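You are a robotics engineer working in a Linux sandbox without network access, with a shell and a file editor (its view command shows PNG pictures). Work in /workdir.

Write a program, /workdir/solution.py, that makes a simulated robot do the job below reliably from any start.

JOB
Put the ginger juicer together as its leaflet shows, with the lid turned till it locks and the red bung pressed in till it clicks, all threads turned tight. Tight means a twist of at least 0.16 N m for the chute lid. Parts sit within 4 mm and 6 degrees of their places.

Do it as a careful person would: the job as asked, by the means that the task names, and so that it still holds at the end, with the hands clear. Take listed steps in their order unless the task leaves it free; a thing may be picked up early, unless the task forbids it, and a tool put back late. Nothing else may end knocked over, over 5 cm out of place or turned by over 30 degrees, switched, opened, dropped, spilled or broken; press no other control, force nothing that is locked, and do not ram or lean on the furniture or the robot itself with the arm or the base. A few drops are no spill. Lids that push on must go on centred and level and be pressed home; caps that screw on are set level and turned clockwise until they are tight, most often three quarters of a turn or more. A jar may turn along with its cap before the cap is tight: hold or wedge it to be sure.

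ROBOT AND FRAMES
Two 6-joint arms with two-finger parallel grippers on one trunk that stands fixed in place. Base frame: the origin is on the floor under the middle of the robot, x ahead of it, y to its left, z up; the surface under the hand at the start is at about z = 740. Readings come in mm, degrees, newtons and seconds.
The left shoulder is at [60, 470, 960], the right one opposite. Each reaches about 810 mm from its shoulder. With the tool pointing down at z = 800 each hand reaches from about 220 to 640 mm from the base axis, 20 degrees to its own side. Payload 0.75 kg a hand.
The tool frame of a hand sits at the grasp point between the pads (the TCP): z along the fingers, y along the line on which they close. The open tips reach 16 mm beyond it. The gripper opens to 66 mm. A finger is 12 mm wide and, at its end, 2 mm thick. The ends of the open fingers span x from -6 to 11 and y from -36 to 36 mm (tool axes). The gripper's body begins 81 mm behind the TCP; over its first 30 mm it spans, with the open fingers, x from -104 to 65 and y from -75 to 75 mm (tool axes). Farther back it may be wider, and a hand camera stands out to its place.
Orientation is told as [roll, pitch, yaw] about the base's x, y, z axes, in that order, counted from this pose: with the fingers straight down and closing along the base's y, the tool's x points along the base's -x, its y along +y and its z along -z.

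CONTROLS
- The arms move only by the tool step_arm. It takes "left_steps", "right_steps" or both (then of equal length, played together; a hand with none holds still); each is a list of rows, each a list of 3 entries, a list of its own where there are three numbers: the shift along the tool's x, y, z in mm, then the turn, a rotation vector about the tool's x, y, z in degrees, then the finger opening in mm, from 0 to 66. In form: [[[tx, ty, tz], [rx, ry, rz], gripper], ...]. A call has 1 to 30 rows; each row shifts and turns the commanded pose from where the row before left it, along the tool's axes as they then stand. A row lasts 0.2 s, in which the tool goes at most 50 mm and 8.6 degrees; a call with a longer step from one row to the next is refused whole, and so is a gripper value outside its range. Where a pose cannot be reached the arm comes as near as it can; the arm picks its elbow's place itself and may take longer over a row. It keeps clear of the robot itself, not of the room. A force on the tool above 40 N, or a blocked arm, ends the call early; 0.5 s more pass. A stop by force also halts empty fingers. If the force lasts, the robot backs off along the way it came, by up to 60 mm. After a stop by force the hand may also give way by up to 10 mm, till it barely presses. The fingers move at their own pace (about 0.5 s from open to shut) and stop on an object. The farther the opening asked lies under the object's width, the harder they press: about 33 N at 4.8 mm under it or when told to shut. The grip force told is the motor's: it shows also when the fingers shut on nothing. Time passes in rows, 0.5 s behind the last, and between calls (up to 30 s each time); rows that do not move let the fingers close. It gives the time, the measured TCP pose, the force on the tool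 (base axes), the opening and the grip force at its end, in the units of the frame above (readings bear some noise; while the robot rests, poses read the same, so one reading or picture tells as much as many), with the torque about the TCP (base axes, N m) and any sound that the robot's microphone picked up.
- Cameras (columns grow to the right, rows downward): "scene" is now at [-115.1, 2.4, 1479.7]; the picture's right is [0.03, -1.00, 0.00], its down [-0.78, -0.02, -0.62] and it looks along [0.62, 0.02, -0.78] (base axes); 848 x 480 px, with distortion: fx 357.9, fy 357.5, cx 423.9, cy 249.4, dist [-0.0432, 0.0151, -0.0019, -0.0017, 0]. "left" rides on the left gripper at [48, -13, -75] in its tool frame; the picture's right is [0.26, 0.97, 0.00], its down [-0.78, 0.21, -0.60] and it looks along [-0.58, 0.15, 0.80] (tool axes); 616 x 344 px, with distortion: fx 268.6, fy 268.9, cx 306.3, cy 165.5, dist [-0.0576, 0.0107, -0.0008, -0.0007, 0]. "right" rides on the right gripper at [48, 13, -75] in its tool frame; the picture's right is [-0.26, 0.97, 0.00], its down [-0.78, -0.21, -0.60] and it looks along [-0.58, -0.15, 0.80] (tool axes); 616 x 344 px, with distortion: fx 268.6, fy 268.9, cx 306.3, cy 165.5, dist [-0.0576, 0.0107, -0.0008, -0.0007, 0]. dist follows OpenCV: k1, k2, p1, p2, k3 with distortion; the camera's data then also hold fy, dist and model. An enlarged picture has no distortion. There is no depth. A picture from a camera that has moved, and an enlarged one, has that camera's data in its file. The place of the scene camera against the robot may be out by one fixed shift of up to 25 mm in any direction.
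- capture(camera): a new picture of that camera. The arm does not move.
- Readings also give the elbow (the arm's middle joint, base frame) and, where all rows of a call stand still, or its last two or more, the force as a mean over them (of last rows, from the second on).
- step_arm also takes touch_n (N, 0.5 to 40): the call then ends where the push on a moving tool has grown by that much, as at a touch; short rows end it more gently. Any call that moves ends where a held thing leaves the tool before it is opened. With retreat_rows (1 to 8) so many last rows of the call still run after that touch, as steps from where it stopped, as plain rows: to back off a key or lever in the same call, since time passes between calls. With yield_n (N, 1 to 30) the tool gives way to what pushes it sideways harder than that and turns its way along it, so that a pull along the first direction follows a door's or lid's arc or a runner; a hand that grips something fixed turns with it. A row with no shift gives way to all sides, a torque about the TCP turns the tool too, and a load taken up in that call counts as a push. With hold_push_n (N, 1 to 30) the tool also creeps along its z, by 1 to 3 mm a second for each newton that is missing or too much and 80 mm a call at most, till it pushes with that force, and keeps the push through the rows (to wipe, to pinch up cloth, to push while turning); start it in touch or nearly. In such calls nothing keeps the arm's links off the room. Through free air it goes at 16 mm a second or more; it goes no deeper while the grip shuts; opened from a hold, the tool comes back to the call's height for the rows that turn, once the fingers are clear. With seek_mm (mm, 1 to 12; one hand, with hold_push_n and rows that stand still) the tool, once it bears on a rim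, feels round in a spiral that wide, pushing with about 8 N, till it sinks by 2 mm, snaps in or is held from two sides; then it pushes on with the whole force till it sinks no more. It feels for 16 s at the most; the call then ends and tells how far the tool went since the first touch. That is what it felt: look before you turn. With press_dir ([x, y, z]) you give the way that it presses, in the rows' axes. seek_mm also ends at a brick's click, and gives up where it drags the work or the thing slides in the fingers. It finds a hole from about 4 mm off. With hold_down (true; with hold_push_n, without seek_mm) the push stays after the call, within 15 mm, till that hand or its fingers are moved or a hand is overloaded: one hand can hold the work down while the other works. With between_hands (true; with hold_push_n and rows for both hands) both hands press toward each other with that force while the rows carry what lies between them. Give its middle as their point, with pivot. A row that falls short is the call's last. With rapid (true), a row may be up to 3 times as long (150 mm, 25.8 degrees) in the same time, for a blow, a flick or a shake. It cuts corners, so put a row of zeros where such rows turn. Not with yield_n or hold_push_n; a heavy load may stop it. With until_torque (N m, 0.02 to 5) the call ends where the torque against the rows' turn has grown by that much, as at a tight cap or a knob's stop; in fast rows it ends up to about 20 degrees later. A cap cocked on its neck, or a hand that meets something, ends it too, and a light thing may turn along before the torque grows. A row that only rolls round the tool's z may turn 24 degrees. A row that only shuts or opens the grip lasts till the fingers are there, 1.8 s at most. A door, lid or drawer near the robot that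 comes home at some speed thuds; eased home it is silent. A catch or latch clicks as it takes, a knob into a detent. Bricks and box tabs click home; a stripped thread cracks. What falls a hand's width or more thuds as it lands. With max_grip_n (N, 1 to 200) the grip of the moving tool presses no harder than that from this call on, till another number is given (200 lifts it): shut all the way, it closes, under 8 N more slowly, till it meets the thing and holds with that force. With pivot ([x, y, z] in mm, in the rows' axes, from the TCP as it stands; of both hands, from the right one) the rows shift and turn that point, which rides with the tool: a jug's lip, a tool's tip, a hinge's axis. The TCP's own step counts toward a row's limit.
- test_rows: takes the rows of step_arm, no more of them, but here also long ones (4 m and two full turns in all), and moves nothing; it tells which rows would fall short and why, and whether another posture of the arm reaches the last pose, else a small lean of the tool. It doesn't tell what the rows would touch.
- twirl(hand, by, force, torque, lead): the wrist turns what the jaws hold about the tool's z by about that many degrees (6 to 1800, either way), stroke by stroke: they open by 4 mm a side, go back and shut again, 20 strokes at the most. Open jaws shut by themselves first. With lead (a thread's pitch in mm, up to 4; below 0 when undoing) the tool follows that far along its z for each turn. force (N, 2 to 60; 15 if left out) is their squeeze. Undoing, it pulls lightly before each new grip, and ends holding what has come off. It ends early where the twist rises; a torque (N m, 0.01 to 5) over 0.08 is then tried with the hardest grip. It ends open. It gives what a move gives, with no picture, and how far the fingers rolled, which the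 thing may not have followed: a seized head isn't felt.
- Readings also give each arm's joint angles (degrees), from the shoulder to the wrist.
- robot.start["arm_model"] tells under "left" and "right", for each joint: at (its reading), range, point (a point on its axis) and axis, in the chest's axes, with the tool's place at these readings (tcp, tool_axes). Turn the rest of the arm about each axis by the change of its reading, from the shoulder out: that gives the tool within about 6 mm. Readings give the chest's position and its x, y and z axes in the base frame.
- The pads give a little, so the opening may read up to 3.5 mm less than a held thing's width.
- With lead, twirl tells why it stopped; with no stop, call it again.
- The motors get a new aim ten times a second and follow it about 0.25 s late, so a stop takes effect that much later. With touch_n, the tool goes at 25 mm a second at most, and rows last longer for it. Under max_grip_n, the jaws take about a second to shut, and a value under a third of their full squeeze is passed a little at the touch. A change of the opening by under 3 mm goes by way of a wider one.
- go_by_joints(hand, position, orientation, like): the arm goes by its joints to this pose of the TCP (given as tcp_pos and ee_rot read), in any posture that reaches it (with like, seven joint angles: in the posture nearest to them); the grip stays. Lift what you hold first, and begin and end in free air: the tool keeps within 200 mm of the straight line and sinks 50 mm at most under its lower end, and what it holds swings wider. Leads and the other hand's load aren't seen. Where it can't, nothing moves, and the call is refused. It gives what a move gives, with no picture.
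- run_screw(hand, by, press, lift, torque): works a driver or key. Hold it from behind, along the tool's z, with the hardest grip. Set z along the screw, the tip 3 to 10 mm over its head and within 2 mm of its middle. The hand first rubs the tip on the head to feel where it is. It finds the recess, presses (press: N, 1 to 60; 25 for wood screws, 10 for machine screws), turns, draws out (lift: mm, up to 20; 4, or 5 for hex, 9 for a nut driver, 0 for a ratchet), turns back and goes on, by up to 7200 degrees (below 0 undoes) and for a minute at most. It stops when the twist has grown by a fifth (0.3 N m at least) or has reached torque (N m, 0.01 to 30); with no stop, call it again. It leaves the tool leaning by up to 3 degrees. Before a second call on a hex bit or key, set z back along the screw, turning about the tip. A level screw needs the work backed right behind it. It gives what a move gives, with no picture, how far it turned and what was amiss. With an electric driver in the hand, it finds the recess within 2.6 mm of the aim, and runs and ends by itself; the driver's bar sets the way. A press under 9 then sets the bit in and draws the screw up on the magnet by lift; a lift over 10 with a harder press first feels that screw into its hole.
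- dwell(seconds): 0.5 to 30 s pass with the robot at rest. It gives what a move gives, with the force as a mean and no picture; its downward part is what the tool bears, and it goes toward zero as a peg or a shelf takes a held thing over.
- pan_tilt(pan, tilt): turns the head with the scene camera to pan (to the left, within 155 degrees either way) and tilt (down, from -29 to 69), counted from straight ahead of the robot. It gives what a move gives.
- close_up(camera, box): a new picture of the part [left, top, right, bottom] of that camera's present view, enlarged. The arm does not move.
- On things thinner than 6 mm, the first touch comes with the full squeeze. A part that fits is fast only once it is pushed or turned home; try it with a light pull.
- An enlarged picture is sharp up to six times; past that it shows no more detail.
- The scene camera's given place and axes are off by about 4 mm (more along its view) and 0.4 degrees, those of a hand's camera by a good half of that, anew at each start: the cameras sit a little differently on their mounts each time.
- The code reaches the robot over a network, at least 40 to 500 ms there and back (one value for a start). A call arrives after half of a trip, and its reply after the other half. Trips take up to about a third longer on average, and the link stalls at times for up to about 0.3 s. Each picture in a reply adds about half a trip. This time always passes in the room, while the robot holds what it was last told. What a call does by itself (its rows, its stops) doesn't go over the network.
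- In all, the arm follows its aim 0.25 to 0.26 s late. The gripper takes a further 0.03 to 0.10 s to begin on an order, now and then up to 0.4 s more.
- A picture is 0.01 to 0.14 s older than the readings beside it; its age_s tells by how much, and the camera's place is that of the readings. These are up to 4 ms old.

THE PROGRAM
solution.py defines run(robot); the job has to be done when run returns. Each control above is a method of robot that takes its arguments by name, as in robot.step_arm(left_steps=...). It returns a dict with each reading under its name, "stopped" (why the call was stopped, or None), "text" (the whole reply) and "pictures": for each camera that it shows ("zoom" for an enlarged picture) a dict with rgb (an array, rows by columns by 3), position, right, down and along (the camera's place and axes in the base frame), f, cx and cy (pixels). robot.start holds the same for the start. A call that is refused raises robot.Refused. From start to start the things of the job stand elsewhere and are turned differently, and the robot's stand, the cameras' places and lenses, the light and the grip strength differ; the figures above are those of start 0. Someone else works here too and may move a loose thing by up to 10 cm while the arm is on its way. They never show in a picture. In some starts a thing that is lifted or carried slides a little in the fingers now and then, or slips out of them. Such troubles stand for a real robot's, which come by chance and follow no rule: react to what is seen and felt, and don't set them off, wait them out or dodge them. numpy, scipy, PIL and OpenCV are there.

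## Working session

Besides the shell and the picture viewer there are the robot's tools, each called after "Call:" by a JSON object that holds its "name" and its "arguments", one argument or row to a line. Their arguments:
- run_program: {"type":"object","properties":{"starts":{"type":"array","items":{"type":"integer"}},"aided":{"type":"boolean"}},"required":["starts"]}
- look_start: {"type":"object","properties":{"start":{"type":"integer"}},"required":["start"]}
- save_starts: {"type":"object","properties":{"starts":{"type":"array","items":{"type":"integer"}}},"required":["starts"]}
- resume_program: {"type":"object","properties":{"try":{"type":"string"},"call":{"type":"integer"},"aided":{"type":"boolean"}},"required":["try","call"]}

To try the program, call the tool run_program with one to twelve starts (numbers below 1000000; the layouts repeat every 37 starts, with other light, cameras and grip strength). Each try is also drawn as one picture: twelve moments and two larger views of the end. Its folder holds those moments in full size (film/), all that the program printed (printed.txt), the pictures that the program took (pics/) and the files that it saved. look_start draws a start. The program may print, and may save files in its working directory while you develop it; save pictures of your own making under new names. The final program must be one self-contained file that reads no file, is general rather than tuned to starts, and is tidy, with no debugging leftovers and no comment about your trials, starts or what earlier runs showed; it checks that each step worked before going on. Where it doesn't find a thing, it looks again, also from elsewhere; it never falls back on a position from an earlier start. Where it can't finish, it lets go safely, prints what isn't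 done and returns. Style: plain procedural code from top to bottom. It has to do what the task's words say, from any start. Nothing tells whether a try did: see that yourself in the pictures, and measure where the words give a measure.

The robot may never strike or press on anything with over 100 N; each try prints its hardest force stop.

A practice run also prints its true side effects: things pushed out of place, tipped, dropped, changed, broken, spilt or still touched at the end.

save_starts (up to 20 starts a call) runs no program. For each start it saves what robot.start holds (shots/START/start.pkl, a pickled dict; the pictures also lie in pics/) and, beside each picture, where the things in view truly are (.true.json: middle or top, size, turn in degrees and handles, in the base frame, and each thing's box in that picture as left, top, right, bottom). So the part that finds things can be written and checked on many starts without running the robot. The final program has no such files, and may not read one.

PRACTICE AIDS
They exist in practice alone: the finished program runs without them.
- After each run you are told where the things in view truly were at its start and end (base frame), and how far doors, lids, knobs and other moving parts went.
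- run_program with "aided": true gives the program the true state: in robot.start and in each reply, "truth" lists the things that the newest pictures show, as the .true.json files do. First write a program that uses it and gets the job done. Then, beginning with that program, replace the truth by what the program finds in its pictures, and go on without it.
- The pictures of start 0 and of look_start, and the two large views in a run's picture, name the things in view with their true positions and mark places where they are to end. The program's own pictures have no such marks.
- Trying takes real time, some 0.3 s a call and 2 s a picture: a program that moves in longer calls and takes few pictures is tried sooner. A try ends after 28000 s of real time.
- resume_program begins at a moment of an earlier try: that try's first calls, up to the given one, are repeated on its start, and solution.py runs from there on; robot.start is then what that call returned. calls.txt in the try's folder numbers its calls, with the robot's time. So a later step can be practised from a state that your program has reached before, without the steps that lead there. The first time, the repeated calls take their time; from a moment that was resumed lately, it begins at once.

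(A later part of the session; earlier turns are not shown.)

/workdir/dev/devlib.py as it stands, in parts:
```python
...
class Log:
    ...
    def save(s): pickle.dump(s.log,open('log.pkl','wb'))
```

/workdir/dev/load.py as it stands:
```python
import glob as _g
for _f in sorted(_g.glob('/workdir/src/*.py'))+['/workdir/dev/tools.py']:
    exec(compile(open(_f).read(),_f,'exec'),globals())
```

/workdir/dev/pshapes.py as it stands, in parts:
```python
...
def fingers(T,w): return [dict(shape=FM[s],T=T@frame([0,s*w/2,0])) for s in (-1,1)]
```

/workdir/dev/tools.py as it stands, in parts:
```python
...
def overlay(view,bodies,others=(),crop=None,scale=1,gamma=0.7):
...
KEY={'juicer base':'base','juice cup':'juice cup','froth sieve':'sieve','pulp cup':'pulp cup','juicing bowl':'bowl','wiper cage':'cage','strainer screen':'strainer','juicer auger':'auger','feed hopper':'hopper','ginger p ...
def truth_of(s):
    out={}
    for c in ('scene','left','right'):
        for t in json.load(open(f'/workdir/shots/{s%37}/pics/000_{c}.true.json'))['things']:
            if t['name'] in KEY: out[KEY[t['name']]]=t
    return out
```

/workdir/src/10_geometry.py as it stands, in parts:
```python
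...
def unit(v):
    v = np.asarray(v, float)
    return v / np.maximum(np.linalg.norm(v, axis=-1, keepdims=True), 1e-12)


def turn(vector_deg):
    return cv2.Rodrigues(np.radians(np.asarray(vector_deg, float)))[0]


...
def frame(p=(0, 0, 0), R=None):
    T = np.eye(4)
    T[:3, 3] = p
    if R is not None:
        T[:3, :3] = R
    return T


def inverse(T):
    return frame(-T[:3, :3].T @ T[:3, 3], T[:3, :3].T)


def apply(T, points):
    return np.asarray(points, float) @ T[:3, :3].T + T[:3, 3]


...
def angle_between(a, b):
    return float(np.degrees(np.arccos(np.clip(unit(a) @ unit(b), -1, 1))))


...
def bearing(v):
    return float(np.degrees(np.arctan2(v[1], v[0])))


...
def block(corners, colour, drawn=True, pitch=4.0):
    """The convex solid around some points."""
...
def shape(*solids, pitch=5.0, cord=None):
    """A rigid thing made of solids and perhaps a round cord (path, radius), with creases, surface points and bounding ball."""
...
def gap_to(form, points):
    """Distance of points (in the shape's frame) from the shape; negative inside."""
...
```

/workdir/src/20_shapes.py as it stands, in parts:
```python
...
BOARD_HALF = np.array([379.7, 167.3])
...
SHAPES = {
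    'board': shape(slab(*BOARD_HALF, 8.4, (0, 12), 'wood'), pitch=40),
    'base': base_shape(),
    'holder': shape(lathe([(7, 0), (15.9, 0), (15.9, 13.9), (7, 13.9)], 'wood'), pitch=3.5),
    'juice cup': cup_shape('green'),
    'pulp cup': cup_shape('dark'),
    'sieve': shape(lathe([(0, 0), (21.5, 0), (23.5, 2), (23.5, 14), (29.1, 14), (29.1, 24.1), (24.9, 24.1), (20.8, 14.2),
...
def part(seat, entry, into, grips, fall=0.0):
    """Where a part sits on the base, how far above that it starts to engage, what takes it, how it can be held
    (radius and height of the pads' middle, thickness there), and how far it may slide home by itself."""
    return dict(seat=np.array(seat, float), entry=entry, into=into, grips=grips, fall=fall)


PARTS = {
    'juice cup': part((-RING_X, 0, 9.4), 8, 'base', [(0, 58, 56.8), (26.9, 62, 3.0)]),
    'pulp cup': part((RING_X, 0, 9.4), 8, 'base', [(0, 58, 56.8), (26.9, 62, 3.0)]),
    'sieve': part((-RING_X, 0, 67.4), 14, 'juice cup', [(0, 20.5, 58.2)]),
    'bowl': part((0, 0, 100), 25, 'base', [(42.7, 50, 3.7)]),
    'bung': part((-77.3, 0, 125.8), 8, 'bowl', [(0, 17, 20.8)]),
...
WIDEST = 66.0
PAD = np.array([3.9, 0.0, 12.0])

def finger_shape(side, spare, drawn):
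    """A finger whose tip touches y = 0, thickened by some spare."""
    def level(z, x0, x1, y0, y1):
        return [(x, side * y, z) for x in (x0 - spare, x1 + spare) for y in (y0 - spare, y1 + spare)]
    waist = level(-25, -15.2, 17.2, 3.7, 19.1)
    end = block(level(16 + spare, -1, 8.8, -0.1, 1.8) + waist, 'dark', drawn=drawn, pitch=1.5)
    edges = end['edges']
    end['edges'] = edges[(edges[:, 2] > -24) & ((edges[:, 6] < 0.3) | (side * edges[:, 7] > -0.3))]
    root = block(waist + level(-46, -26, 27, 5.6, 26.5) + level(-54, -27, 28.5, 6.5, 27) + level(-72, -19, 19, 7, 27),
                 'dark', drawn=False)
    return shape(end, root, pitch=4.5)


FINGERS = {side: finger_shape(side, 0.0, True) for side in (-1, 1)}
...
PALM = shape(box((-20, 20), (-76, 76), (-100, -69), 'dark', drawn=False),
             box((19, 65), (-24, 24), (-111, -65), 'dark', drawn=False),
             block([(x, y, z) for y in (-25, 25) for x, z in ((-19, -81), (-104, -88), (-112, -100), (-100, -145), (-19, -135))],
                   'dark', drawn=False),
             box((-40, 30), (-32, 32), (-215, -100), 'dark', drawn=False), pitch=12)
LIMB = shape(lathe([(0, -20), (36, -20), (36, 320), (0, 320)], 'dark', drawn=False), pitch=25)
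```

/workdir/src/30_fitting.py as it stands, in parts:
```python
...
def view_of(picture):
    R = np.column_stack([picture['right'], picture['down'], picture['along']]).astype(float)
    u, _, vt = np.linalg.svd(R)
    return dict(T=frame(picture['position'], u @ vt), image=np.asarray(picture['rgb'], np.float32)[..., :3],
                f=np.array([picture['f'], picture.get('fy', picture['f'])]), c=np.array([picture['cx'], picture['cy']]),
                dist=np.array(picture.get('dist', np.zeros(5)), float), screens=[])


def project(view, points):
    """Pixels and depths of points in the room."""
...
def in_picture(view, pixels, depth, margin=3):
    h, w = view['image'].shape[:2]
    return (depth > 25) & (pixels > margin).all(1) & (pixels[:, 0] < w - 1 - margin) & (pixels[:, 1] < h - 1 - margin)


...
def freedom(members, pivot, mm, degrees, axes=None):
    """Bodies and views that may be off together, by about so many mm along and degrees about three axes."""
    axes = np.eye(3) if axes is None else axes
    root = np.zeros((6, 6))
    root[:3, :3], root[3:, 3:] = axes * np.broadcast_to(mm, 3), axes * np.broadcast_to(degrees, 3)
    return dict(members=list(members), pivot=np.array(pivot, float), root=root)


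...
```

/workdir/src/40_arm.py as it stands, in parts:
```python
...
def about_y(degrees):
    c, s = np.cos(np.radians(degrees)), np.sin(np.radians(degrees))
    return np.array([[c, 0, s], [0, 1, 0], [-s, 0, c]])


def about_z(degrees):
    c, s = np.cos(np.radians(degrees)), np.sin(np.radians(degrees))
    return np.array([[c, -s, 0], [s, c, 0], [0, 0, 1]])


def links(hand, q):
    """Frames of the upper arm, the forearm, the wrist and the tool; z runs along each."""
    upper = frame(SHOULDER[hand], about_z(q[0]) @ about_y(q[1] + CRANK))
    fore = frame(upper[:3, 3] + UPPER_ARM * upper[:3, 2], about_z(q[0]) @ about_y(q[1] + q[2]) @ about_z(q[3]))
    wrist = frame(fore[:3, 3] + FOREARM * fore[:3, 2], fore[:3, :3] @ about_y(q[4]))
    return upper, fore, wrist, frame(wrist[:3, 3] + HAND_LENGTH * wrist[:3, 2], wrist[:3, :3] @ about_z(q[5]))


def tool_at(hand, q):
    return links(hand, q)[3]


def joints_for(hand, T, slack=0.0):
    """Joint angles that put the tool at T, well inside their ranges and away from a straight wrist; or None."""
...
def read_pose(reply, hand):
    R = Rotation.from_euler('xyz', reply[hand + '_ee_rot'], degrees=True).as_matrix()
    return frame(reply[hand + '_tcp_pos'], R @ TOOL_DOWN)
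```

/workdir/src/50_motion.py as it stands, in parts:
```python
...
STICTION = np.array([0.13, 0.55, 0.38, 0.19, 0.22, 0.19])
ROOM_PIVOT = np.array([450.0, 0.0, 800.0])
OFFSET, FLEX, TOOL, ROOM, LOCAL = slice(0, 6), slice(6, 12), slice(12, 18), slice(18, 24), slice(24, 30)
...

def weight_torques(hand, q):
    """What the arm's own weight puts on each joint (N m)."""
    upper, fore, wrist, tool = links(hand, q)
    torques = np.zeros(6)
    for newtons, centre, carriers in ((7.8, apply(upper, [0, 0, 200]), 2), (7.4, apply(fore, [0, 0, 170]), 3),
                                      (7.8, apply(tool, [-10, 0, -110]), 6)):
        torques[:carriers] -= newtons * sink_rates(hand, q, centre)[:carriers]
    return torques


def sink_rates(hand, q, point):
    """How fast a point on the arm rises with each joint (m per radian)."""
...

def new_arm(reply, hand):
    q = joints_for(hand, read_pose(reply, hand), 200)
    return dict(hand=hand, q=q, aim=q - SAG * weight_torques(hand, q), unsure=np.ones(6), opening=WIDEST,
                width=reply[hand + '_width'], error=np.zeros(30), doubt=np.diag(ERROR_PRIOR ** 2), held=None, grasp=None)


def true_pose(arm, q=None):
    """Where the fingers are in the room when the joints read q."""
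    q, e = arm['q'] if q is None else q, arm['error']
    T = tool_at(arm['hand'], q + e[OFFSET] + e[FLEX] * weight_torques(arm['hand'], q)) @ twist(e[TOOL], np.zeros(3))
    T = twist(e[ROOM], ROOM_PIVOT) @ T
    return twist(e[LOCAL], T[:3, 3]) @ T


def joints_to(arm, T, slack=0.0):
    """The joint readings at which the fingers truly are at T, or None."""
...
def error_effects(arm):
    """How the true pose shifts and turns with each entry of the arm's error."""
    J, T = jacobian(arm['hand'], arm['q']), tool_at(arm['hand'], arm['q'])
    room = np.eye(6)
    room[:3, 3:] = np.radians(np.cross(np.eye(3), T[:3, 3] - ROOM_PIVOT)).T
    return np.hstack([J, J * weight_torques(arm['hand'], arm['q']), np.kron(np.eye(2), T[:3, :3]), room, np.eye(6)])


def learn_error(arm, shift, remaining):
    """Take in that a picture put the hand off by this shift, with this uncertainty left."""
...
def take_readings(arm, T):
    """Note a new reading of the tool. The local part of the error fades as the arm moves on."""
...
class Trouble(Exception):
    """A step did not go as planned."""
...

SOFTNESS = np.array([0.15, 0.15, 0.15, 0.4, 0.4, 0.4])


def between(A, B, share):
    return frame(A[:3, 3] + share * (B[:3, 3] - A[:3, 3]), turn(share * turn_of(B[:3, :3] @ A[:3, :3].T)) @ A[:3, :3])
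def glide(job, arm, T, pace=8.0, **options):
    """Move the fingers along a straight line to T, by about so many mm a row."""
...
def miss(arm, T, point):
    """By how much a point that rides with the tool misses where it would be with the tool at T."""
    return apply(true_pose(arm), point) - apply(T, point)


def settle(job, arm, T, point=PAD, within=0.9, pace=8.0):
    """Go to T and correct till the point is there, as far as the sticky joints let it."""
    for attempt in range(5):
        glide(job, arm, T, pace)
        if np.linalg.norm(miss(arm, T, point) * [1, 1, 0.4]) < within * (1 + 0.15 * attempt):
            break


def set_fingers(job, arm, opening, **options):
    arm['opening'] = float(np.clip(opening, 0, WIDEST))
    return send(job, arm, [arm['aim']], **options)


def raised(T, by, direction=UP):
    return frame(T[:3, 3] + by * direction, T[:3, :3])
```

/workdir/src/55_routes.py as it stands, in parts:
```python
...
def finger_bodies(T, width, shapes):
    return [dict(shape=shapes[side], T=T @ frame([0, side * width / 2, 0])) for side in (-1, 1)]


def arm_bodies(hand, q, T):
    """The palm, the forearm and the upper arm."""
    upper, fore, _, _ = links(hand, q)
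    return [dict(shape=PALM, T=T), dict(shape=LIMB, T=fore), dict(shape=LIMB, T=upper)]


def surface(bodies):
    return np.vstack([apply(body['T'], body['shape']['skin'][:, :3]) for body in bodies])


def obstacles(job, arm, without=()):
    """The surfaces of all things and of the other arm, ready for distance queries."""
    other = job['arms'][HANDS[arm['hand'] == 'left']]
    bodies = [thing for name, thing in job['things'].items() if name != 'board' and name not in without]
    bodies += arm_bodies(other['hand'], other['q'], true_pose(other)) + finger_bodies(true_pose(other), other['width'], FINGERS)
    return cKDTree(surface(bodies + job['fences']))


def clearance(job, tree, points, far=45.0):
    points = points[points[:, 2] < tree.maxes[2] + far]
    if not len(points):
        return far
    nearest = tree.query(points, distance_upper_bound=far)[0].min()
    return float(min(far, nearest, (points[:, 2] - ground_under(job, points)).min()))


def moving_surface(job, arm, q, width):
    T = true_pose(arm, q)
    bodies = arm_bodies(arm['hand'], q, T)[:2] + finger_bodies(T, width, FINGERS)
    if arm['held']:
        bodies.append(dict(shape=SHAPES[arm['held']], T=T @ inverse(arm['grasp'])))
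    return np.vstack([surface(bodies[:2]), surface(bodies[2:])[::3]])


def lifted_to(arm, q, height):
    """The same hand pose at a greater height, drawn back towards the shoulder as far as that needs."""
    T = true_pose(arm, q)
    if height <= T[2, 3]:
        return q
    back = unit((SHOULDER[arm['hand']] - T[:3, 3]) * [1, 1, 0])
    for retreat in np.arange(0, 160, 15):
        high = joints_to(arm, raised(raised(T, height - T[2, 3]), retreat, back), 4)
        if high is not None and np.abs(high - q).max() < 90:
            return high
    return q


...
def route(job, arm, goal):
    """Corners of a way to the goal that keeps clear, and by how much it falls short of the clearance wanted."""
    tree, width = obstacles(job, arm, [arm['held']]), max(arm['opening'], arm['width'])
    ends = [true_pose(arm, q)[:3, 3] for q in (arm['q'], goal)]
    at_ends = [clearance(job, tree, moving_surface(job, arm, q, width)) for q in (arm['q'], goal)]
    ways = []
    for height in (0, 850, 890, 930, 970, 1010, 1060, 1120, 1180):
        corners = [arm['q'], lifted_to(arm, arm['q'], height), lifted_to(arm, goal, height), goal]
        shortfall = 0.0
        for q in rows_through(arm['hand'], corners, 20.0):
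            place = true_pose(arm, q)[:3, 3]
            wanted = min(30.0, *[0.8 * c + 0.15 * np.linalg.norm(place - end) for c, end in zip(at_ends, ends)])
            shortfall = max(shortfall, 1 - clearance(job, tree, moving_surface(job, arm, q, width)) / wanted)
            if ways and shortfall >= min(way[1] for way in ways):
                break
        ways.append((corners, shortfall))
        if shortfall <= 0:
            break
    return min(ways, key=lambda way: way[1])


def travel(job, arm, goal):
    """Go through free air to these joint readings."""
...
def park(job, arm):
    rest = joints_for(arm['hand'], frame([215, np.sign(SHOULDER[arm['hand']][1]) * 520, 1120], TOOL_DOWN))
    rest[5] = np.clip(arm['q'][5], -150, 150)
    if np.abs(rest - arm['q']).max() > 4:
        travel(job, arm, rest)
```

```bash
cd /workdir; python3 - <<'E'
import re
s=open('src/50_motion.py').read()
a=s.index('def weight_torques'); b=s.index('def new_arm')
s=s[:a]+'''def weight_torques(hand, q):
    """What the arm's own weight puts on each joint (N m)."""
    upper, fore, wrist, tool = links(hand, q)
    at_wrist = 7.8 * (tool[:3, 3] - 10 * tool[:3, 0] - 110 * tool[:3, 2] - wrist[:3, 3])
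    at_elbow = at_wrist + (7.8 * FOREARM + 7.4 * 170) * fore[:3, 2]
    at_shoulder = at_elbow + (15.2 * UPPER_ARM + 7.8 * 200) * upper[:3, 2]
    pairs = ((upper[:3, 1], at_shoulder), (upper[:3, 1], at_elbow), (fore[:3, 2], at_wrist), (wrist[:3, 1], at_wrist))
    return np.array([0.0] + [axis[1] * moment[0] - axis[0] * moment[1] for axis, moment in pairs] + [0.0]) / 1000


'''+s[b:]
s=s.replace("\n\nSOFTNESS = np.array([0.15, 0.15, 0.15, 0.4, 0.4, 0.4])\n","")
s=s.replace("ROOM_PIVOT =","SOFTNESS = np.array([0.15, 0.15, 0.15, 0.4, 0.4, 0.4])\nROOM_PIVOT =",1)
open('src/50_motion.py','w').write(s)
s=open('src/20_shapes.py').read()
a=s.index('def finger_shape'); b=s.index('PALM =')
s=s[:a]+'''def finger_solids(side, spare):
    """The end and the root of a finger whose tip touches y = 0, thickened by some spare."""
    def level(z, x0, x1, y0, y1):
        return [(x, side * y, z) for x in (x0 - spare, x1 + spare) for y in (y0 - spare, y1 + spare)]
    waist = level(-25, -15.2, 17.2, 3.7, 19.1)
    end = block(level(16 + spare, -1, 8.8, -0.1, 1.8) + waist, 'dark', drawn=not spare, pitch=1.5)
    edges = end['edges']
    end['edges'] = edges[(edges[:, 2] > -24) & ((edges[:, 6] < 0.3) | (side * edges[:, 7] > -0.3))]
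    root = block(waist + level(-46, -26, 27, 5.6, 26.5) + level(-54, -27, 28.5, 6.5, 27) + level(-72, -19, 19, 7, 27),
                 'dark', drawn=False)
    return end, root


FINGER_ENDS = {side: shape(finger_solids(side, 0)[0], pitch=4.5) for side in (-1, 1)}
FINGER_ROOTS = {side: shape(finger_solids(side, 0)[1], pitch=14) for side in (-1, 1)}
FINGER_SCREENS = {side: shape(*finger_solids(side, 1.2), pitch=14) for side in (-1, 1)}
'''+s[b:].replace("pitch=12","pitch=16")
open('src/20_shapes.py','w').write(s)
s=open('src/55_routes.py').read()
s=s.replace('''def arm_bodies(hand, q, T):
    """The palm, the forearm and the upper arm."""
    upper, fore, _, _ = links(hand, q)
    return [dict(shape=PALM, T=T), dict(shape=LIMB, T=fore), dict(shape=LIMB, T=upper)]
''','''def arm_bodies(arm):
    """The fingers, the palm, the forearm and the upper arm, where they are now."""
    T = true_pose(arm)
    upper, fore, _, _ = links(arm['hand'], arm['q'])
    off = T @ inverse(tool_at(arm['hand'], arm['q']))
    return finger_bodies(T, arm['width'], FINGER_SCREENS) + [
        dict(shape=PALM, T=T), dict(shape=LIMB, T=off @ fore), dict(shape=LIMB, T=off @ upper)]
''')
s=s.replace('''    bodies += arm_bodies(other['hand'], other['q'], true_pose(other)) + finger_bodies(true_pose(other), other['width'], FINGERS)
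    return cKDTree(surface(bodies + job['fences']))''','''    return cKDTree(surface(bodies + arm_bodies(other) + job['fences']))''')
a=s.index('def moving_surface'); b=s.index('def lifted_to')
s=s[:a]+'''def hand_points(width):
    """Surface points in the tool's frame: of the finger ends, and of the rest of the hand."""
    return (surface(finger_bodies(np.eye(4), width, FINGER_ENDS)),
            surface(finger_bodies(np.eye(4), width, FINGER_ROOTS) + [dict(shape=PALM, T=np.eye(4))]))


def forearm_points(hand, q):
    return apply(links(hand, q)[1], LIMB['skin'][:, :3])


'''+s[b:]
s=s.replace('''    tree, width = obstacles(job, arm, [arm['held']]), max(arm['opening'], arm['width'])
    ends = [true_pose(arm, q)[:3, 3] for q in (arm['q'], goal)]
    at_ends = [clearance(job, tree, moving_surface(job, arm, q, width)) for q in (arm['q'], goal)]
''','''    tree, points = obstacles(job, arm, [arm['held']]), np.vstack(hand_points(max(arm['opening'], arm['width'])))
    if arm['held']:
        points = np.vstack([points, apply(inverse(arm['grasp']), SHAPES[arm['held']]['skin'][::3, :3])])

    def room_at(q):
        return clearance(job, tree, np.vstack([apply(true_pose(arm, q), points), forearm_points(arm['hand'], q)]))

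    ends = [(true_pose(arm, q)[:3, 3], max(room_at(q), 1.0)) for q in (arm['q'], goal)]
''')
s=s.replace('''            wanted = min(30.0, *[0.8 * c + 0.15 * np.linalg.norm(place - end) for c, end in zip(at_ends, ends)])
            shortfall = max(shortfall, 1 - clearance(job, tree, moving_surface(job, arm, q, width)) / wanted)
''','''            wanted = min(32.0, *[0.7 * room + 0.2 * np.linalg.norm(place - end) for end, room in ends])
            shortfall = max(shortfall, 1 - room_at(q) / wanted)
''')
open('src/55_routes.py','w').write(s)
E
cat > src/60_looking.py <<'E'


# ---------------------------------------------------------------- looking with a hand's camera

def calibrate_camera(arm, reply):
    """Find where the camera sits on the hand, from the outline of the fingers in its picture."""
    view = view_of(reply['pictures'][arm['hand']])
    view['T'] = arm['nominal'] = inverse(read_pose(reply, arm['hand'])) @ view['T']
    fit([view], finger_bodies(np.eye(4), arm['width'], FINGER_ENDS), [freedom([view], view['T'][:3, 3], 2.3, 0.2)], guesses=60)
    arm['camera'] = view['T']


def hand_view(job, arm):
    view = view_of(job['robot'].capture(camera=arm['hand'])['pictures'][arm['hand']])
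    take_readings(arm, view['T'] @ inverse(arm['nominal']))
    T = true_pose(arm)
    view['T'], view['screens'] = T @ arm['camera'], finger_bodies(T, arm['width'], FINGER_SCREENS)
    if arm['held']:
        job['things'][arm['held']]['T'] = T @ inverse(arm['grasp'])
    return view


def middle_of(thing):
    return apply(thing['T'], thing['shape']['middle'])


def play(job, name, mm):
    """The freedom of a thing that may be off by about so many mm, staying on what it rests on."""
    thing = job['things'][name]
    members = [job['things'][n] for n in ['base'] + job['mounted']] if name == 'base' else [thing]
    degrees = np.degrees(mm / thing['shape']['reach'])
    spin = degrees if name in ('base', 'bowl', 'auger') else 0.01
    if name in job['mounted'] or thing['T'][2, 2] > 0.9995:
        lean = 0.5 if name in job['mounted'] else 0.02
        return freedom(members, thing['T'][:3, 3], [mm, mm, lean], [lean, lean, spin], thing['T'][:3, :3])
    return freedom(members, middle_of(thing), mm, [degrees, degrees, spin], thing['T'][:3, :3])


def fit_held(job, arm, view):
    """Find how the held part sits between the fingers."""
    thing, T = job['things'][arm['held']], true_pose(arm)
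    start, tries = thing['T'], []
    for mm, degrees, guesses in (([2, 0.8, 2], [2, 4, 2], 30), ([6, 2, 6], [5, 16, 10], 150)):
        thing['T'] = start
        seen = fit([view], [thing], [freedom([thing], apply(T, PAD), mm, degrees, T[:3, :3])], guesses=guesses)[0]
        tries.append((seen[0] - 0.05 * len(tries), seen, thing['T']))
        if seen[0] > 0.75:
            break
    _, seen, thing['T'] = max(tries, key=lambda t: t[0])
    arm['grasp'] = inverse(thing['T']) @ T
    return seen


def look(job, arm, **loose):
    """Take a picture with the hand's camera and correct the hand's pose, its load and the loose things (name=mm) by it.

    Gives, for each thing in view, the share of its edges that were seen and their number.
    """
    things, view = job['things'], hand_view(job, arm)
    seen = {arm['held']: fit_held(job, arm, view)} if arm['held'] else {}
    load = [things[name] for name in seen]
    names = []
    for name, thing in things.items():
        pixels, depth = project(view, middle_of(thing))
        margin = -view['f'][0] * thing['shape']['reach'] / max(depth[0], 30)
        if name not in seen and (name in ('board', 'base') or in_picture(view, pixels, depth, margin)[0] and depth[0] < 420):
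            names.append(name)
    before = {name: thing['T'] for name, thing in things.items()}
    H = error_effects(arm)
    rig = dict(members=[view] + view['screens'] + load, pivot=true_pose(arm)[:3, 3],
               root=np.linalg.cholesky(H @ arm['doubt'] @ H.T))
    freedoms = [rig] + [play(job, name, mm) for name, mm in loose.items() if name in names]
    guesses = int(np.clip(25 * np.abs(rig['root'][:3]).max() + 15 * max(loose.values(), default=0), 30, 250))
    found = fit([view], [things[name] for name in names], freedoms, load, guesses)
    seen.update(zip(names, found))
    seen['all'] = (sum(share * count for share, count in found) / max(sum(count for _, count in found), 1),
                   sum(count for _, count in found))
    if seen['all'][0] > 0.45 and seen['all'][1] > 30:
        learn_error(arm, rig['shift'], rig['doubt'])
    else:
        for name, T in before.items():
            things[name]['T'] = T
    report_look(job, arm, view, seen, rig)
    return seen
E
cat > src/70_planning.py <<'E'


# ---------------------------------------------------------------- choosing grasps

TILTS = (-50, -40, -30, -15, 0, 12, 22, 30, 37, 44, 50, 57)
AZIMUTHS = range(0, 360, 15)


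def grasp_on(grip, azimuth, tilt):
    """The tool's pose in a part's frame; a positive tilt brings the hand's camera over the part."""
    R = about_z(azimuth) @ about_y(tilt) @ TOOL_DOWN
    return frame(about_z(azimuth) @ [0, grip[0], grip[1]] - R @ PAD, R)


def grips_of(name):
    """The ways to hold a part; a wall can be pinched on either side."""
    return [(side * radius, height, thickness) for radius, height, thickness in PARTS[name]['grips']
            for side in ((-1, 1) if radius else (1,))]


def opening_for(grip, letting_go=False):
    return min(WIDEST, grip[2] + (7 if letting_go else 16))


def way_out(T):
    """The direction nearest to straight up in which the fingers slide off what lies between them."""
    return unit(UP - T[2, 1] * T[:3, 1])


def stance(job, arm, tree, T, points, rise):
    """What speaks against having the fingers at T and a little above it, and the joints for T."""
    q = joints_to(arm, T)
    high = None if q is None else joints_to(arm, raised(T, rise, way_out(T)))
    if high is None or np.abs(high - q).max() > 40:
        return np.inf, np.zeros(6)
    tips = clearance(job, tree, apply(T, points[0]), 12.0)
    rest = clearance(job, tree, np.vstack([apply(T, points[1]), forearm_points(arm['hand'], q)]), 30.0) if tips > 2.5 else 0
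    if rest < 7:
        return np.inf, q
    spare = np.min([q - JOINT_LOW, JOINT_HIGH - q, high - JOINT_LOW, JOINT_HIGH - high], axis=0)
    cramp = (np.maximum(1 - spare / [20, 8, 22, 30, 20, 10], 0) ** 2).sum()
    return 2.5 * cramp + 2 * (1 - tips / 12) ** 2 + 4 * (1 - rest / 30) ** 2 + 0.3 * abs(q[3]) / 90, q


def stances(job, arm, name, T, rise, letting_go):
    """For every grip, tilt and azimuth: the cost and the joints of holding a part that stands at T."""
    tree, grips = obstacles(job, arm, [name]), grips_of(name)
    costs = np.full((len(grips), len(TILTS), len(AZIMUTHS)), np.inf)
    joints = np.zeros(costs.shape + (6,))
    if np.linalg.norm(T[:3, 3] - SHOULDER[arm['hand']]) > 900:
        return costs, joints
    for g, grip in enumerate(grips):
        points = hand_points(opening_for(grip, letting_go))
        for t, tilt in enumerate(TILTS):
            for a, azimuth in enumerate(AZIMUTHS):
                grasp = grasp_on(grip, azimuth, tilt)
                cost, joints[g, t, a] = stance(job, arm, tree, T @ grasp, points, rise)
                if cost < np.inf and gap_to(SHAPES[name], apply(grasp, points[1][::2])).min() > 5:
                    costs[g, t, a] = cost
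    return costs, joints


def best_move(arm, name, taking, leaving):
    """The best pairing of a stance for taking a part with one for leaving it."""
    tilts = np.array(TILTS)[None, :, None, None]
    pinched = np.array([grip[0] != 0 for grip in grips_of(name)])[:, None, None, None]
    swings = np.abs(taking[1][:, :, :, None] - leaving[1][:, :, None, :])
    costs = (taking[0][..., None] + leaving[0][:, :, None, :] + 0.5 * pinched + ((tilts - 30) / 40) ** 2 + (tilts / 60) ** 4
             + (swings[..., 3] / 140) ** 4 + (swings[..., 5] / 200) ** 4)
    if name == 'bowl':
        costs = costs + np.where(np.eye(len(AZIMUTHS)), 0, np.inf)
    g, t, a, b = np.unravel_index(costs.argmin(), costs.shape)
    grip = grips_of(name)[g]
    return dict(cost=costs.min(), arm=arm, grip=grip, tilt=TILTS[t], grasp=grasp_on(grip, AZIMUTHS[a], TILTS[t]),
                spin=frame(R=about_z(AZIMUTHS[b] - AZIMUTHS[a])))


def seat_of(job, name):
    """Where a part belongs now: on the axis of the part that takes it."""
    base, into = job['things']['base']['T'], PARTS[name]['into']
    if into == 'base':
        return base @ frame(PARTS[name]['seat'])
    if name == 'bung':
        return frame(apply(job['things'][into]['T'], PARTS[name]['seat'] - PARTS[into]['seat']), base[:3, :3])
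    T = base @ frame(PARTS[name]['seat'])
    mouth = T[2, 3] + PARTS[name]['entry']
    axis = job['things'][into]['T']
    T[:2, 3] = apply(axis, [0, 0, mouth - axis[2, 3]])[:2]
    return T


def free_spots(job, name, count):
    """Places on the board, between the arms, where a part can be stood up for the other hand."""
    board, radius = job['things']['board']['T'], np.hypot(*SHAPES[name]['skin'][:, :2].T).max()
    others = surface([thing for other, thing in job['things'].items() if other not in (name, 'board')])
    foot = 46 if name == 'bowl' else radius
    grid = np.stack(np.meshgrid(*[np.arange(-half + foot + 6, half - foot - 6, 10) for half in BOARD_HALF], [12.0]), -1)
    spots = apply(board, grid.reshape(-1, 3))
    room = cKDTree(others[:, :2]).query(spots[:, :2])[0] - radius
    farthest = np.max([np.linalg.norm((spots - at)[:, :2], axis=1) for at in SHOULDER.values()], axis=0)
    merit = np.where(room > 12, 2.5 * np.minimum(room, 50) - np.maximum(farthest, 560), -np.inf)
    chosen = []
    while len(chosen) < count and merit.max() > -np.inf:
        chosen.append(spots[merit.argmax()])
        merit[np.linalg.norm(spots - chosen[-1], axis=1) < 55] = -np.inf
    return [frame(spot, job['things']['base']['T'][:3, :3]) for spot in chosen]


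def plan_move(job, name):
    """The next move for a part: to its seat, or to a spot from which it gets there more easily."""
    arms, seat = job['arms'].values(), seat_of(job, name)
    rise = PARTS[name]['entry'] + 18 - PARTS[name]['fall']
    taking = [stances(job, arm, name, job['things'][name]['T'], 45, False) for arm in arms]
    seating = [stances(job, arm, name, raised(seat, PARTS[name]['fall']), rise, True) for arm in arms]
    moves = [dict(best_move(arm, name, *pair), spot=None) for arm, *pair in zip(arms, taking, seating)]
    for spot in free_spots(job, name, 6):
        if min(move['cost'] for move in moves) < 4.5:
            break
        there = [stances(job, arm, name, spot, 45, False) for arm in arms]
        onward = min(best_move(arm, name, *pair)['cost'] for arm, *pair in zip(arms, there, seating))
        for arm, *pair in zip(arms, taking, there):
            move = best_move(arm, name, *pair)
            moves.append(dict(move, cost=0.5 * move['cost'] + onward + 2.0, spot=spot))
    move = min(moves, key=lambda m: m['cost'])
    if move['cost'] == np.inf:
        raise Trouble('no hand can take the %s to its place' % name)
    return move
E
cat > dev/truthjob.py <<'E'
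OFFS={'base':[0,-2.5,0],'bowl':[1,-9.5,0]}
def pose_from_truth(n,t,board):
    S=SHAPES[n]; R=about_z(t['yaw']); c=np.array(t['centre'],float); h=S['skin'][:,2].max()
    if t['tilt']>45:
        R=about_z(t['yaw'])@about_y(90) if LIE==0 else about_z(t['yaw']+LIE)@about_y(t['tilt'])
    elif t['tilt']>0:
        l=apply(inverse(board),c)[:2]; k=np.argmax(np.abs(l)-BOARD_HALF); out=board[:3,k]*np.sign(l[k])
        R=turn(np.cross(UP,out)*t['tilt'])@R
    else: return frame(np.r_[c[:2],t['foot_top_z'][0]]+R@np.array(OFFS.get(n,[0,0,0.])),R)
    return frame(c+R@(np.array(OFFS.get(n,[0,0,0.]))-[0,0,h/2]),R)
LIE=0
def things_from_truth(tr):
    board=pose_from_truth('board',tr['board'],None)
    return {n:dict(shape=SHAPES[n],T=pose_from_truth(n,t,board)) for n,t in tr.items()}
def report_look(*a): pass
E
cat > dev/plan_all.py <<'E'
exec(open('/workdir/dev/load.py').read()); exec(open('/workdir/dev/truthjob.py').read())
import sys
for s in map(int,sys.argv[1:]):
    st=pickle.load(open(f'/workdir/shots/{s}/start.pkl','rb')); tr=truth_of(s)
    if len(tr)<14: print(s,'missing',set(SHAPES)-set(tr)); 
    if 'board' not in tr: continue
    job=dict(things=things_from_truth(tr),mounted=[],fences=[],arms={h:new_arm(st,h) for h in HANDS})
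    for h,a in job['arms'].items(): a['q']=joints_for(h,frame([215,np.sign(SHOULDER[h][1])*520,1120],TOOL_DOWN))
    out=[]; t=time.time()
    for n in PARTS:
        if n in job['things']:
          for k in range(3):
            try: m=plan_move(job,n)
            except Trouble: out.append(n[:4]+':FAIL'); break
            out.append(f"{n[:4]}:{m['arm']['hand'][0]}{m['tilt']}{'p' if m['grip'][0] else ''}{'>' if m['spot'] is not None else ''}={m['cost']:.1f}")
            if m['spot'] is None: break
            job['things'][n]['T']=m['spot']@m['spin']
        job['things'][n]=dict(shape=SHAPES[n],T=seat_of(job,n)); job['mounted'].append(n)
    print(s,job['things']['base']['T'][:2,3].round(),round(tr['base']['yaw']),' '.join(out),round(time.time()-t),flush=True)
E
(python3 dev/plan_all.py 0 2 4 > /tmp/p1.txt 2>&1 &  python3 dev/plan_all.py 1 3 5 > /tmp/p2.txt 2>&1; wait); cat /tmp/p1.txt /tmp/p2.txt
```

```text
0 [476.  60.] -177 juic:r22>=3.9 juic:l22p=1.8 pulp:r22=0.2 siev:r12>=5.2 siev:l30=2.9 bowl:l22p=0.7 bung:r22>=5.2 bung:l22=2.9 cage:l22p=1.7 stra:r37p=2.2 auge:l12=0.5 lid:r37=0.4 hopp:l30=0.2 push:l37=0.7 29
2 [550. -25.] -54 juic:r37p=0.9 pulp:r37=0.4 siev:r37=1.8 bowl:l37p=1.1 bung:r37=1.8 cage:l37p=2.6 stra:l44p=2.7 auge:l44=4.4 lid:r37=0.4 hopp:r37=0.4 push:r44=0.8 17
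4 [598.  49.] -117 juic:r30>=2.9 juic:l30p=0.7 pulp:r22=0.2 siev:l37=3.4 bowl:l30p=1.1 bung:r22>=4.3 bung:l44=1.9 cage:l37p=2.1 stra:l37p=2.3 auge:l37=2.6 lid:r57=1.8 hopp:l44=0.7 push:r44>=3.7 push:l50=1.2 15
1 [540. -70.] -90 juic:r37p=1.9 pulp:r22=0.2 siev:l30=0.9 bowl:FAIL bung:r44=3.8 cage:l44p=3.3 stra:r22p=1.6 auge:r22=0.8 lid:r30=0.2 hopp:r30=0.3 push:r37=0.4 17
3 [586.  77.] 70 juic:r30=0.3 pulp:l30=0.3 siev:r30=0.8 bowl:l30p>=3.3 bowl:l30p=0.8 bung:r37=1.4 cage:l30p=1.8 stra:l30p=1.9 auge:l30=1.7 lid:r57=3.5 hopp:l37=0.4 push:r50>=3.7 push:l44=0.7 20
5 [619. 133.] -94 juic:r22>=2.2 juic:l22=0.2 pulp:r50p=2.5 siev:l22=0.7 bowl:l37p=1.9 bung:r22>=2.9 bung:l22=0.6 cage:l30p=1.9 stra:l30p=1.9 auge:l30=1.4 lid:r37>=2.5 lid:l30=0.3 hopp:l37=0.4 push:l44=0.7 20
```

```bash
cd /workdir; sed -i 's/    report_look(job, arm, view, seen, rig)/    report_look(job, arm, view, seen, rig)  # dev/' src/60_looking.py
cat > src/80_handling.py <<'E'


# ---------------------------------------------------------------- taking and placing

def well_seen(seen, name, share=0.55):
    return name in seen and seen[name][0] > share and seen[name][1] >= 20


def take(job, name, move):
    """Grasp a part as planned and lift it."""
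    arm, thing, grasp = move['arm'], job['things'][name], move['grasp']
    out = way_out(thing['T'] @ grasp)
    ends = hand_points(opening_for(move['grip']))[0]
    near = surface([thing])
    near = near[np.linalg.norm(np.cross(near - apply(thing['T'] @ grasp, PAD), out), axis=1) < move['grip'][2] / 2 + 14]
    depth = (near @ out).max() - (apply(thing['T'] @ grasp, ends) @ out).min()
    arm['opening'] = opening_for(move['grip'])
    travel(job, arm, joints_to(arm, raised(thing['T'] @ grasp, depth + 28, out), 4))
    if not well_seen(look(job, arm, **{name: 2.0}), name):
        raise Trouble('the %s is not where it was' % name)
    settle(job, arm, raised(thing['T'] @ grasp, depth + 5, out), within=2.0)
    if not well_seen(look(job, arm, **{name: 0.7}), name):
        raise Trouble('the %s is not where it was' % name)
    settle(job, arm, raised(thing['T'] @ grasp, depth + 3, out), within=1.0 if arm['opening'] == WIDEST else 1.6)
    glide(job, arm, thing['T'] @ grasp, 5)
    if np.linalg.norm(miss(arm, thing['T'] @ grasp, PAD)) > 1.8:
        glide(job, arm, thing['T'] @ grasp, 5)
    say('take miss', miss(arm, thing['T'] @ grasp, PAD))  # dev
    arm['held'], arm['grasp'], arm['grip'] = name, inverse(thing['T']) @ true_pose(arm), move['grip']
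    off_centre = apply(inverse(arm['grasp']), grasp[:3, 3])[1]
    arm['grasp'] = arm['grasp'] @ frame([0, off_centre, 0])
    set_fingers(job, arm, 0)
    say('width', arm['width'])  # dev
    glide(job, arm, raised(true_pose(arm), 30), 6)
    if not well_seen(look(job, arm), name):
        raise Trouble('the %s is not in the hand' % name)


def upright_as_held(job, name, T, spin):
    """The pose T, spun about its axis as planned."""
    return T @ spin


def put(job, name, move):
    """Bring the held part over its seat or spot, lower it and let go."""
    arm, info = move['arm'], PARTS[name]
    seated = move['spot'] is None
    entry = info['entry'] if seated else 0

    def hand_at(height):
        home = seat_of(job, name) if seated else move['spot']
        return raised(home @ move['spin'] @ move['grasp'] @ inverse(arm['grasp']), 0) if False else raised(
            upright(home @ move['spin'], arm) @ arm['grasp'], height)

    def upright(home, arm):
        if name == 'bowl':
            return home
        planned, real = home @ move['grasp'], home @ arm['grasp']
        return home @ frame(R=about_z(bearing(planned[:3, 1]) - bearing(real[:3, 1])))

    def foot():
        return inverse(arm['grasp'])[:3, 3]

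    loose = {'base': 0.4, info['into']: 0.5} if seated else {}
    travel(job, arm, joints_to(arm, hand_at(entry + 16), 4))
    for height in (entry + 7, entry + 3):
        if not well_seen(look(job, arm, **loose), name):
            raise Trouble('the %s is no longer in the hand' % name)
        settle(job, arm, hand_at(height), foot(), within=2.0 if height > entry + 5 else 0.9)
        say('hover miss', miss(arm, hand_at(height), foot()))  # dev
    fall = info['fall'] if seated else 0
    if entry - 9 > fall + 5:
        glide(job, arm, hand_at(entry - 9), 4, free=False)
        look(job, arm)
        say('entry miss', miss(arm, hand_at(entry - 9), foot()))  # dev
    glide(job, arm, hand_at(fall if fall else -1.5), 4, free=False)
    look(job, arm)
    say('seat miss', miss(arm, hand_at(fall), foot()))  # dev
    home = upright((seat_of(job, name) if seated else move['spot']) @ move['spin'], arm)
    arm['held'] = None
    set_fingers(job, arm, opening_for(move['grip'], True))
    job['things'][name]['T'] = home
    if seated:
        job['mounted'].append(name)
    glide(job, arm, raised(true_pose(arm), fall * 0 + SHAPES[name]['skin'][:, 2].max() - move['grip'][1] + 22 - fall), 7)
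    look(job, arm, **{name: 1.0})
E
cat > dev/harness.py <<'E'
import sys; sys.path.insert(0,'/workdir/dev')
exec(open('/workdir/dev/load.py').read()); exec(open('/workdir/dev/truthjob.py').read())
from devlib import Log
JOB={}
def say(*a): print(f"[{len(JOB['robot'].log)-1+JOB.get('call0',0)}]",*a,flush=True)
def latest_truth():
    for n,k,r in reversed(JOB['robot'].log):
        if 'truth' in r: return {KEY[t['name']]:t for t in r['truth'] if t['name'] in KEY}
    return {}
def report_look(job,arm,view,seen,rig):
    k=len(job['robot'].log)-1+job.get('call0',0); th=job['things']
    names=[n for n in seen if n!='all']
    img=overlay(view,[th[n] for n in names],scale=1.5)
    Image.fromarray(img).save(f'look{k:03d}.jpg',quality=88)
    tr=latest_truth(); msg=''
    for n in names:
        if n in tr and (n==arm['held'] or n==job.get('focus')):
            c=apply(th[n]['T'],np.array([0,0,SHAPES[n]['skin'][:,2].max()/2])-np.array(OFFS.get(n,[0,0,0.])))
            msg+=f" {n}: est-true {(c-tr[n]['centre']).round(1)} tilt {angle_between(th[n]['T'][:3,2],UP):.1f}/{tr[n]['tilt']} foot {tr[n]['foot_top_z'][0]}"
    say('look',arm['hand'][0],' '.join(f"{n[:5]}={a:.2f}/{b}" for n,(a,b) in seen.items() if b>15),'shift',rig['shift'].round(1),msg)
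def checkpoint(job):
    k=len(job['robot'].log)-1+job.get('call0',0)
    d={a:b for a,b in job.items() if a not in('robot','things','fences')}; d['things']={n:{a:b for a,b in t.items() if a!='shape'} for n,t in job['things'].items()}; d['fences']=job['fences']
    pickle.dump(d,open(f'state{k:03d}.pkl','wb')); say('checkpoint')
def restore(robot,path):
    d=pickle.load(open(path,'rb')); JOB.update(d); JOB['robot']=Log(robot); JOB['call0']=int(path[-7:-4])
    for n,t in JOB['things'].items(): t['shape']=SHAPES[n]
    return JOB
def truth_job(robot,s):
    robot=Log(robot); st=robot.start
    JOB.update(robot=robot,things=things_from_truth(truth_of(s)),mounted=[],fences=[],sounds=[],arms={h:new_arm(st,h) for h in HANDS})
    for a in JOB['arms'].values(): calibrate_camera(a,st)
    return JOB
def start_no(): return int(os.getcwd().split('start')[-1].split('_')[0])
E
cat > solution.py <<'E'
exec(open('/workdir/dev/harness.py').read())
def run(robot):
    job=truth_job(robot,start_no())
    try:
        for a in job['arms'].values():
            look(job,a); look(job,a)
        for a in job['arms'].values(): park(job,a)
        for n in ['pulp cup','juice cup','sieve','bowl']:
            job['focus']=n
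            while n not in job['mounted']:
                checkpoint(job)
                m=plan_move(job,n); say('PLAN',n,m['arm']['hand'],m['grip'],m['tilt'],m['cost'],m['spot'] is not None)
                for a in job['arms'].values():
                    if a is not m['arm']: park(job,a)
                take(job,n,m); put(job,n,m)
        checkpoint(job)
    finally:
        job['robot'].save(); print(job['sounds'])
E
```

```text
(no output)
```

Call:
{"name": "run_program", "arguments": {
  "starts": [0],
  "aided": true
}}

```text
start 0: the program crashed; ended at 194 s after 98 calls; force stops 0; side effects: none; picture: runs/012_start0/film.png
truly, at the start (base frame, mm): juicer base middle [476.0, 58.0, 816.0], turned -177.0 degrees; juice cup middle [626.0, -222.0, 788.0], turned 3.0 degrees; froth sieve middle [320.0, -245.0, 764.0], turned 24.0 degrees; pulp cup middle [453.0, -217.0, 788.0], turned 36.0 degrees; juicing bowl middle [563.0, 306.0, 783.0], turned -169.0 degrees; wiper cage middle [353.0, 392.0, 772.0], turned 102.0 degrees; strainer screen middle [565.0, -71.0, 779.0], turned 175.0 degrees; juicer auger middle [359.0, 233.0, 780.0], turned 164.0 degrees; feed hopper middle [334.0, -126.0, 768.0], turned 143.0 degrees; ginger pusher middle [426.0, -60.0, 791.0], turned -14.0 degrees; spout bung middle [357.0, -342.0, 769.0], turned -91.0 degrees; chute lid middle [450.0, -417.0, 775.0], turned 62.0 degrees; bung holder middle [357.0, -342.0, 759.0], turned -91.0 degrees; juicer prep board middle [479.0, -20.0, 746.0], turned -91.0 degrees
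truly, at the end (base frame, mm): juicer base middle [476.0, 58.0, 816.0], turned -177.0 degrees; juice cup middle [576.0, 64.0, 798.0], turned 127.0 degrees; froth sieve middle [348.0, -43.0, 764.0], turned 93.0 degrees; pulp cup middle [378.0, 55.0, 798.0], turned 78.0 degrees; juicing bowl middle [563.0, 306.0, 783.0], turned -169.0 degrees; wiper cage middle [353.0, 392.0, 772.0], turned 102.0 degrees; strainer screen middle [565.0, -71.0, 779.0], turned 175.0 degrees; juicer auger middle [359.0, 233.0, 780.0], turned 164.0 degrees; feed hopper middle [334.0, -126.0, 768.0], turned 143.0 degrees; ginger pusher middle [426.0, -60.0, 791.0], turned -14.0 degrees; spout bung middle [357.0, -342.0, 769.0], turned -91.0 degrees; chute lid middle [450.0, -417.0, 775.0], turned 62.0 degrees; juicer prep board middle [479.0, -20.0, 746.0], turned -91.0 degrees; bung holder middle [357.0, -342.0, 759.0], turned -91.0 degrees
=0.63/19 strai=0.93/126 pushe=0.97/65 all=0.90/403 shift [ 0.3 -0.1  0.3  0.   0.  -0. ]  juice cup: est-true [ 0.9 -0.2  0.8] tilt 7.2/7 foot 774.0
[72] hover miss [-0.47  0.36  0.18]
[74] look l juice=0.91/69 base=0.76/148 strai=0.92/63 pushe=0.96/56 all=0.84/272 shift [ 0.1 -0.  -0.2  0.2  0.1 -0.1]  juice cup: est-true [0.5 0.1 0.8] tilt 0.1/0 foot 762.0
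[74] seat miss [ 1.64 -0.56  1.36]
[77] look l base=0.76/274 juice=0.99/90 strai=0.92/103 pushe=0.96/73 all=0.86/546 shift [-0.3 -0.  -0.2  0.   0.   0. ]  juice cup: est-true [-0.2  0.3 -0.1] tilt 0.2/0 foot 762.0
[77] checkpoint
[77] PLAN sieve right (0, 20.5, 58.2) 12 5.259295323716183 True
[80] look r sieve=0.97/157 pushe=1.00/17 all=0.95/185 shift [ 0.7  0.8 -0.7  0.1 -0.2  0.1]  sieve: est-true [ 0.8 -1.3  0.1] tilt 0.0/0 foot 752.0
[82] look r sieve=0.94/157 all=0.95/166 shift [ 0.1  0.3 -0.1  0.  -0.   0. ]  sieve: est-true [ 0.8 -1.3  0.1] tilt 0.0/0 foot 752.0
[84] take miss [-0.75 -0.21 -0.41]
[85] width 57.2
[87] look r sieve=0.93/148 all=1.00/18 shift [ 0.2 -0.1 -0.1 -0.  -0.  -0. ]  sieve: est-true [ 0.4 -1.  -0. ] tilt 0.3/0 foot 782.0
[89] look r sieve=0.96/148 base=0.83/69 pulp =0.78/18 hoppe=0.93/45 all=0.86/140 shift [-0.8 -0.1 -0.9  0.2  0.5 -0.1]  sieve: est-true [-0.1 -0.8 -0.5] tilt 0.5/1 foot 769.0
[91] hover miss [0.46 1.24 0.87]
[92] look r sieve=0.97/148 base=0.84/67 hoppe=0.94/47 all=0.83/136 shift [-0.3 -0.1 -0.1  0.1  0.1  0. ]  sieve: est-true [ 0.  -0.7 -0.5] tilt 0.3/0 foot 759.0
[93] hover miss [ 0.24 -0.4  -0.03]
[95] look r sieve=0.99/148 base=0.80/66 hoppe=0.98/43 all=0.84/129 shift [ 0.1 -0.2 -0.   0.  -0.  -0. ]  sieve: est-true [-0.8 -0.2  0. ] tilt 0.4/0 foot 752.0
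[95] seat miss [ 0.86 -0.02 -0.05]
[98] look r base=0.82/68 sieve=0.96/157 pulp =0.74/19 hoppe=0.88/77 all=0.90/330 shift [-0.1 -0.   0.   0.   0.  -0. ]  sieve: est-true [-0.6 -0.1  0. ] tilt 0.0/0 foot 752.0
[98] checkpoint
[]
Traceback (most recent call last):
  File "solution.py", line 12, in run
    m=plan_move(job,n); say('PLAN',n,m['arm']['hand'],m['grip'],m['tilt'],m['cost'],m['spot'] is not None)
  File "/workdir/src/70_planning.py", line 126, in plan_move
    raise Trouble('no hand can take the %s to its place' % name)
<run_path>.Trouble: no hand can take the sieve to its place
```

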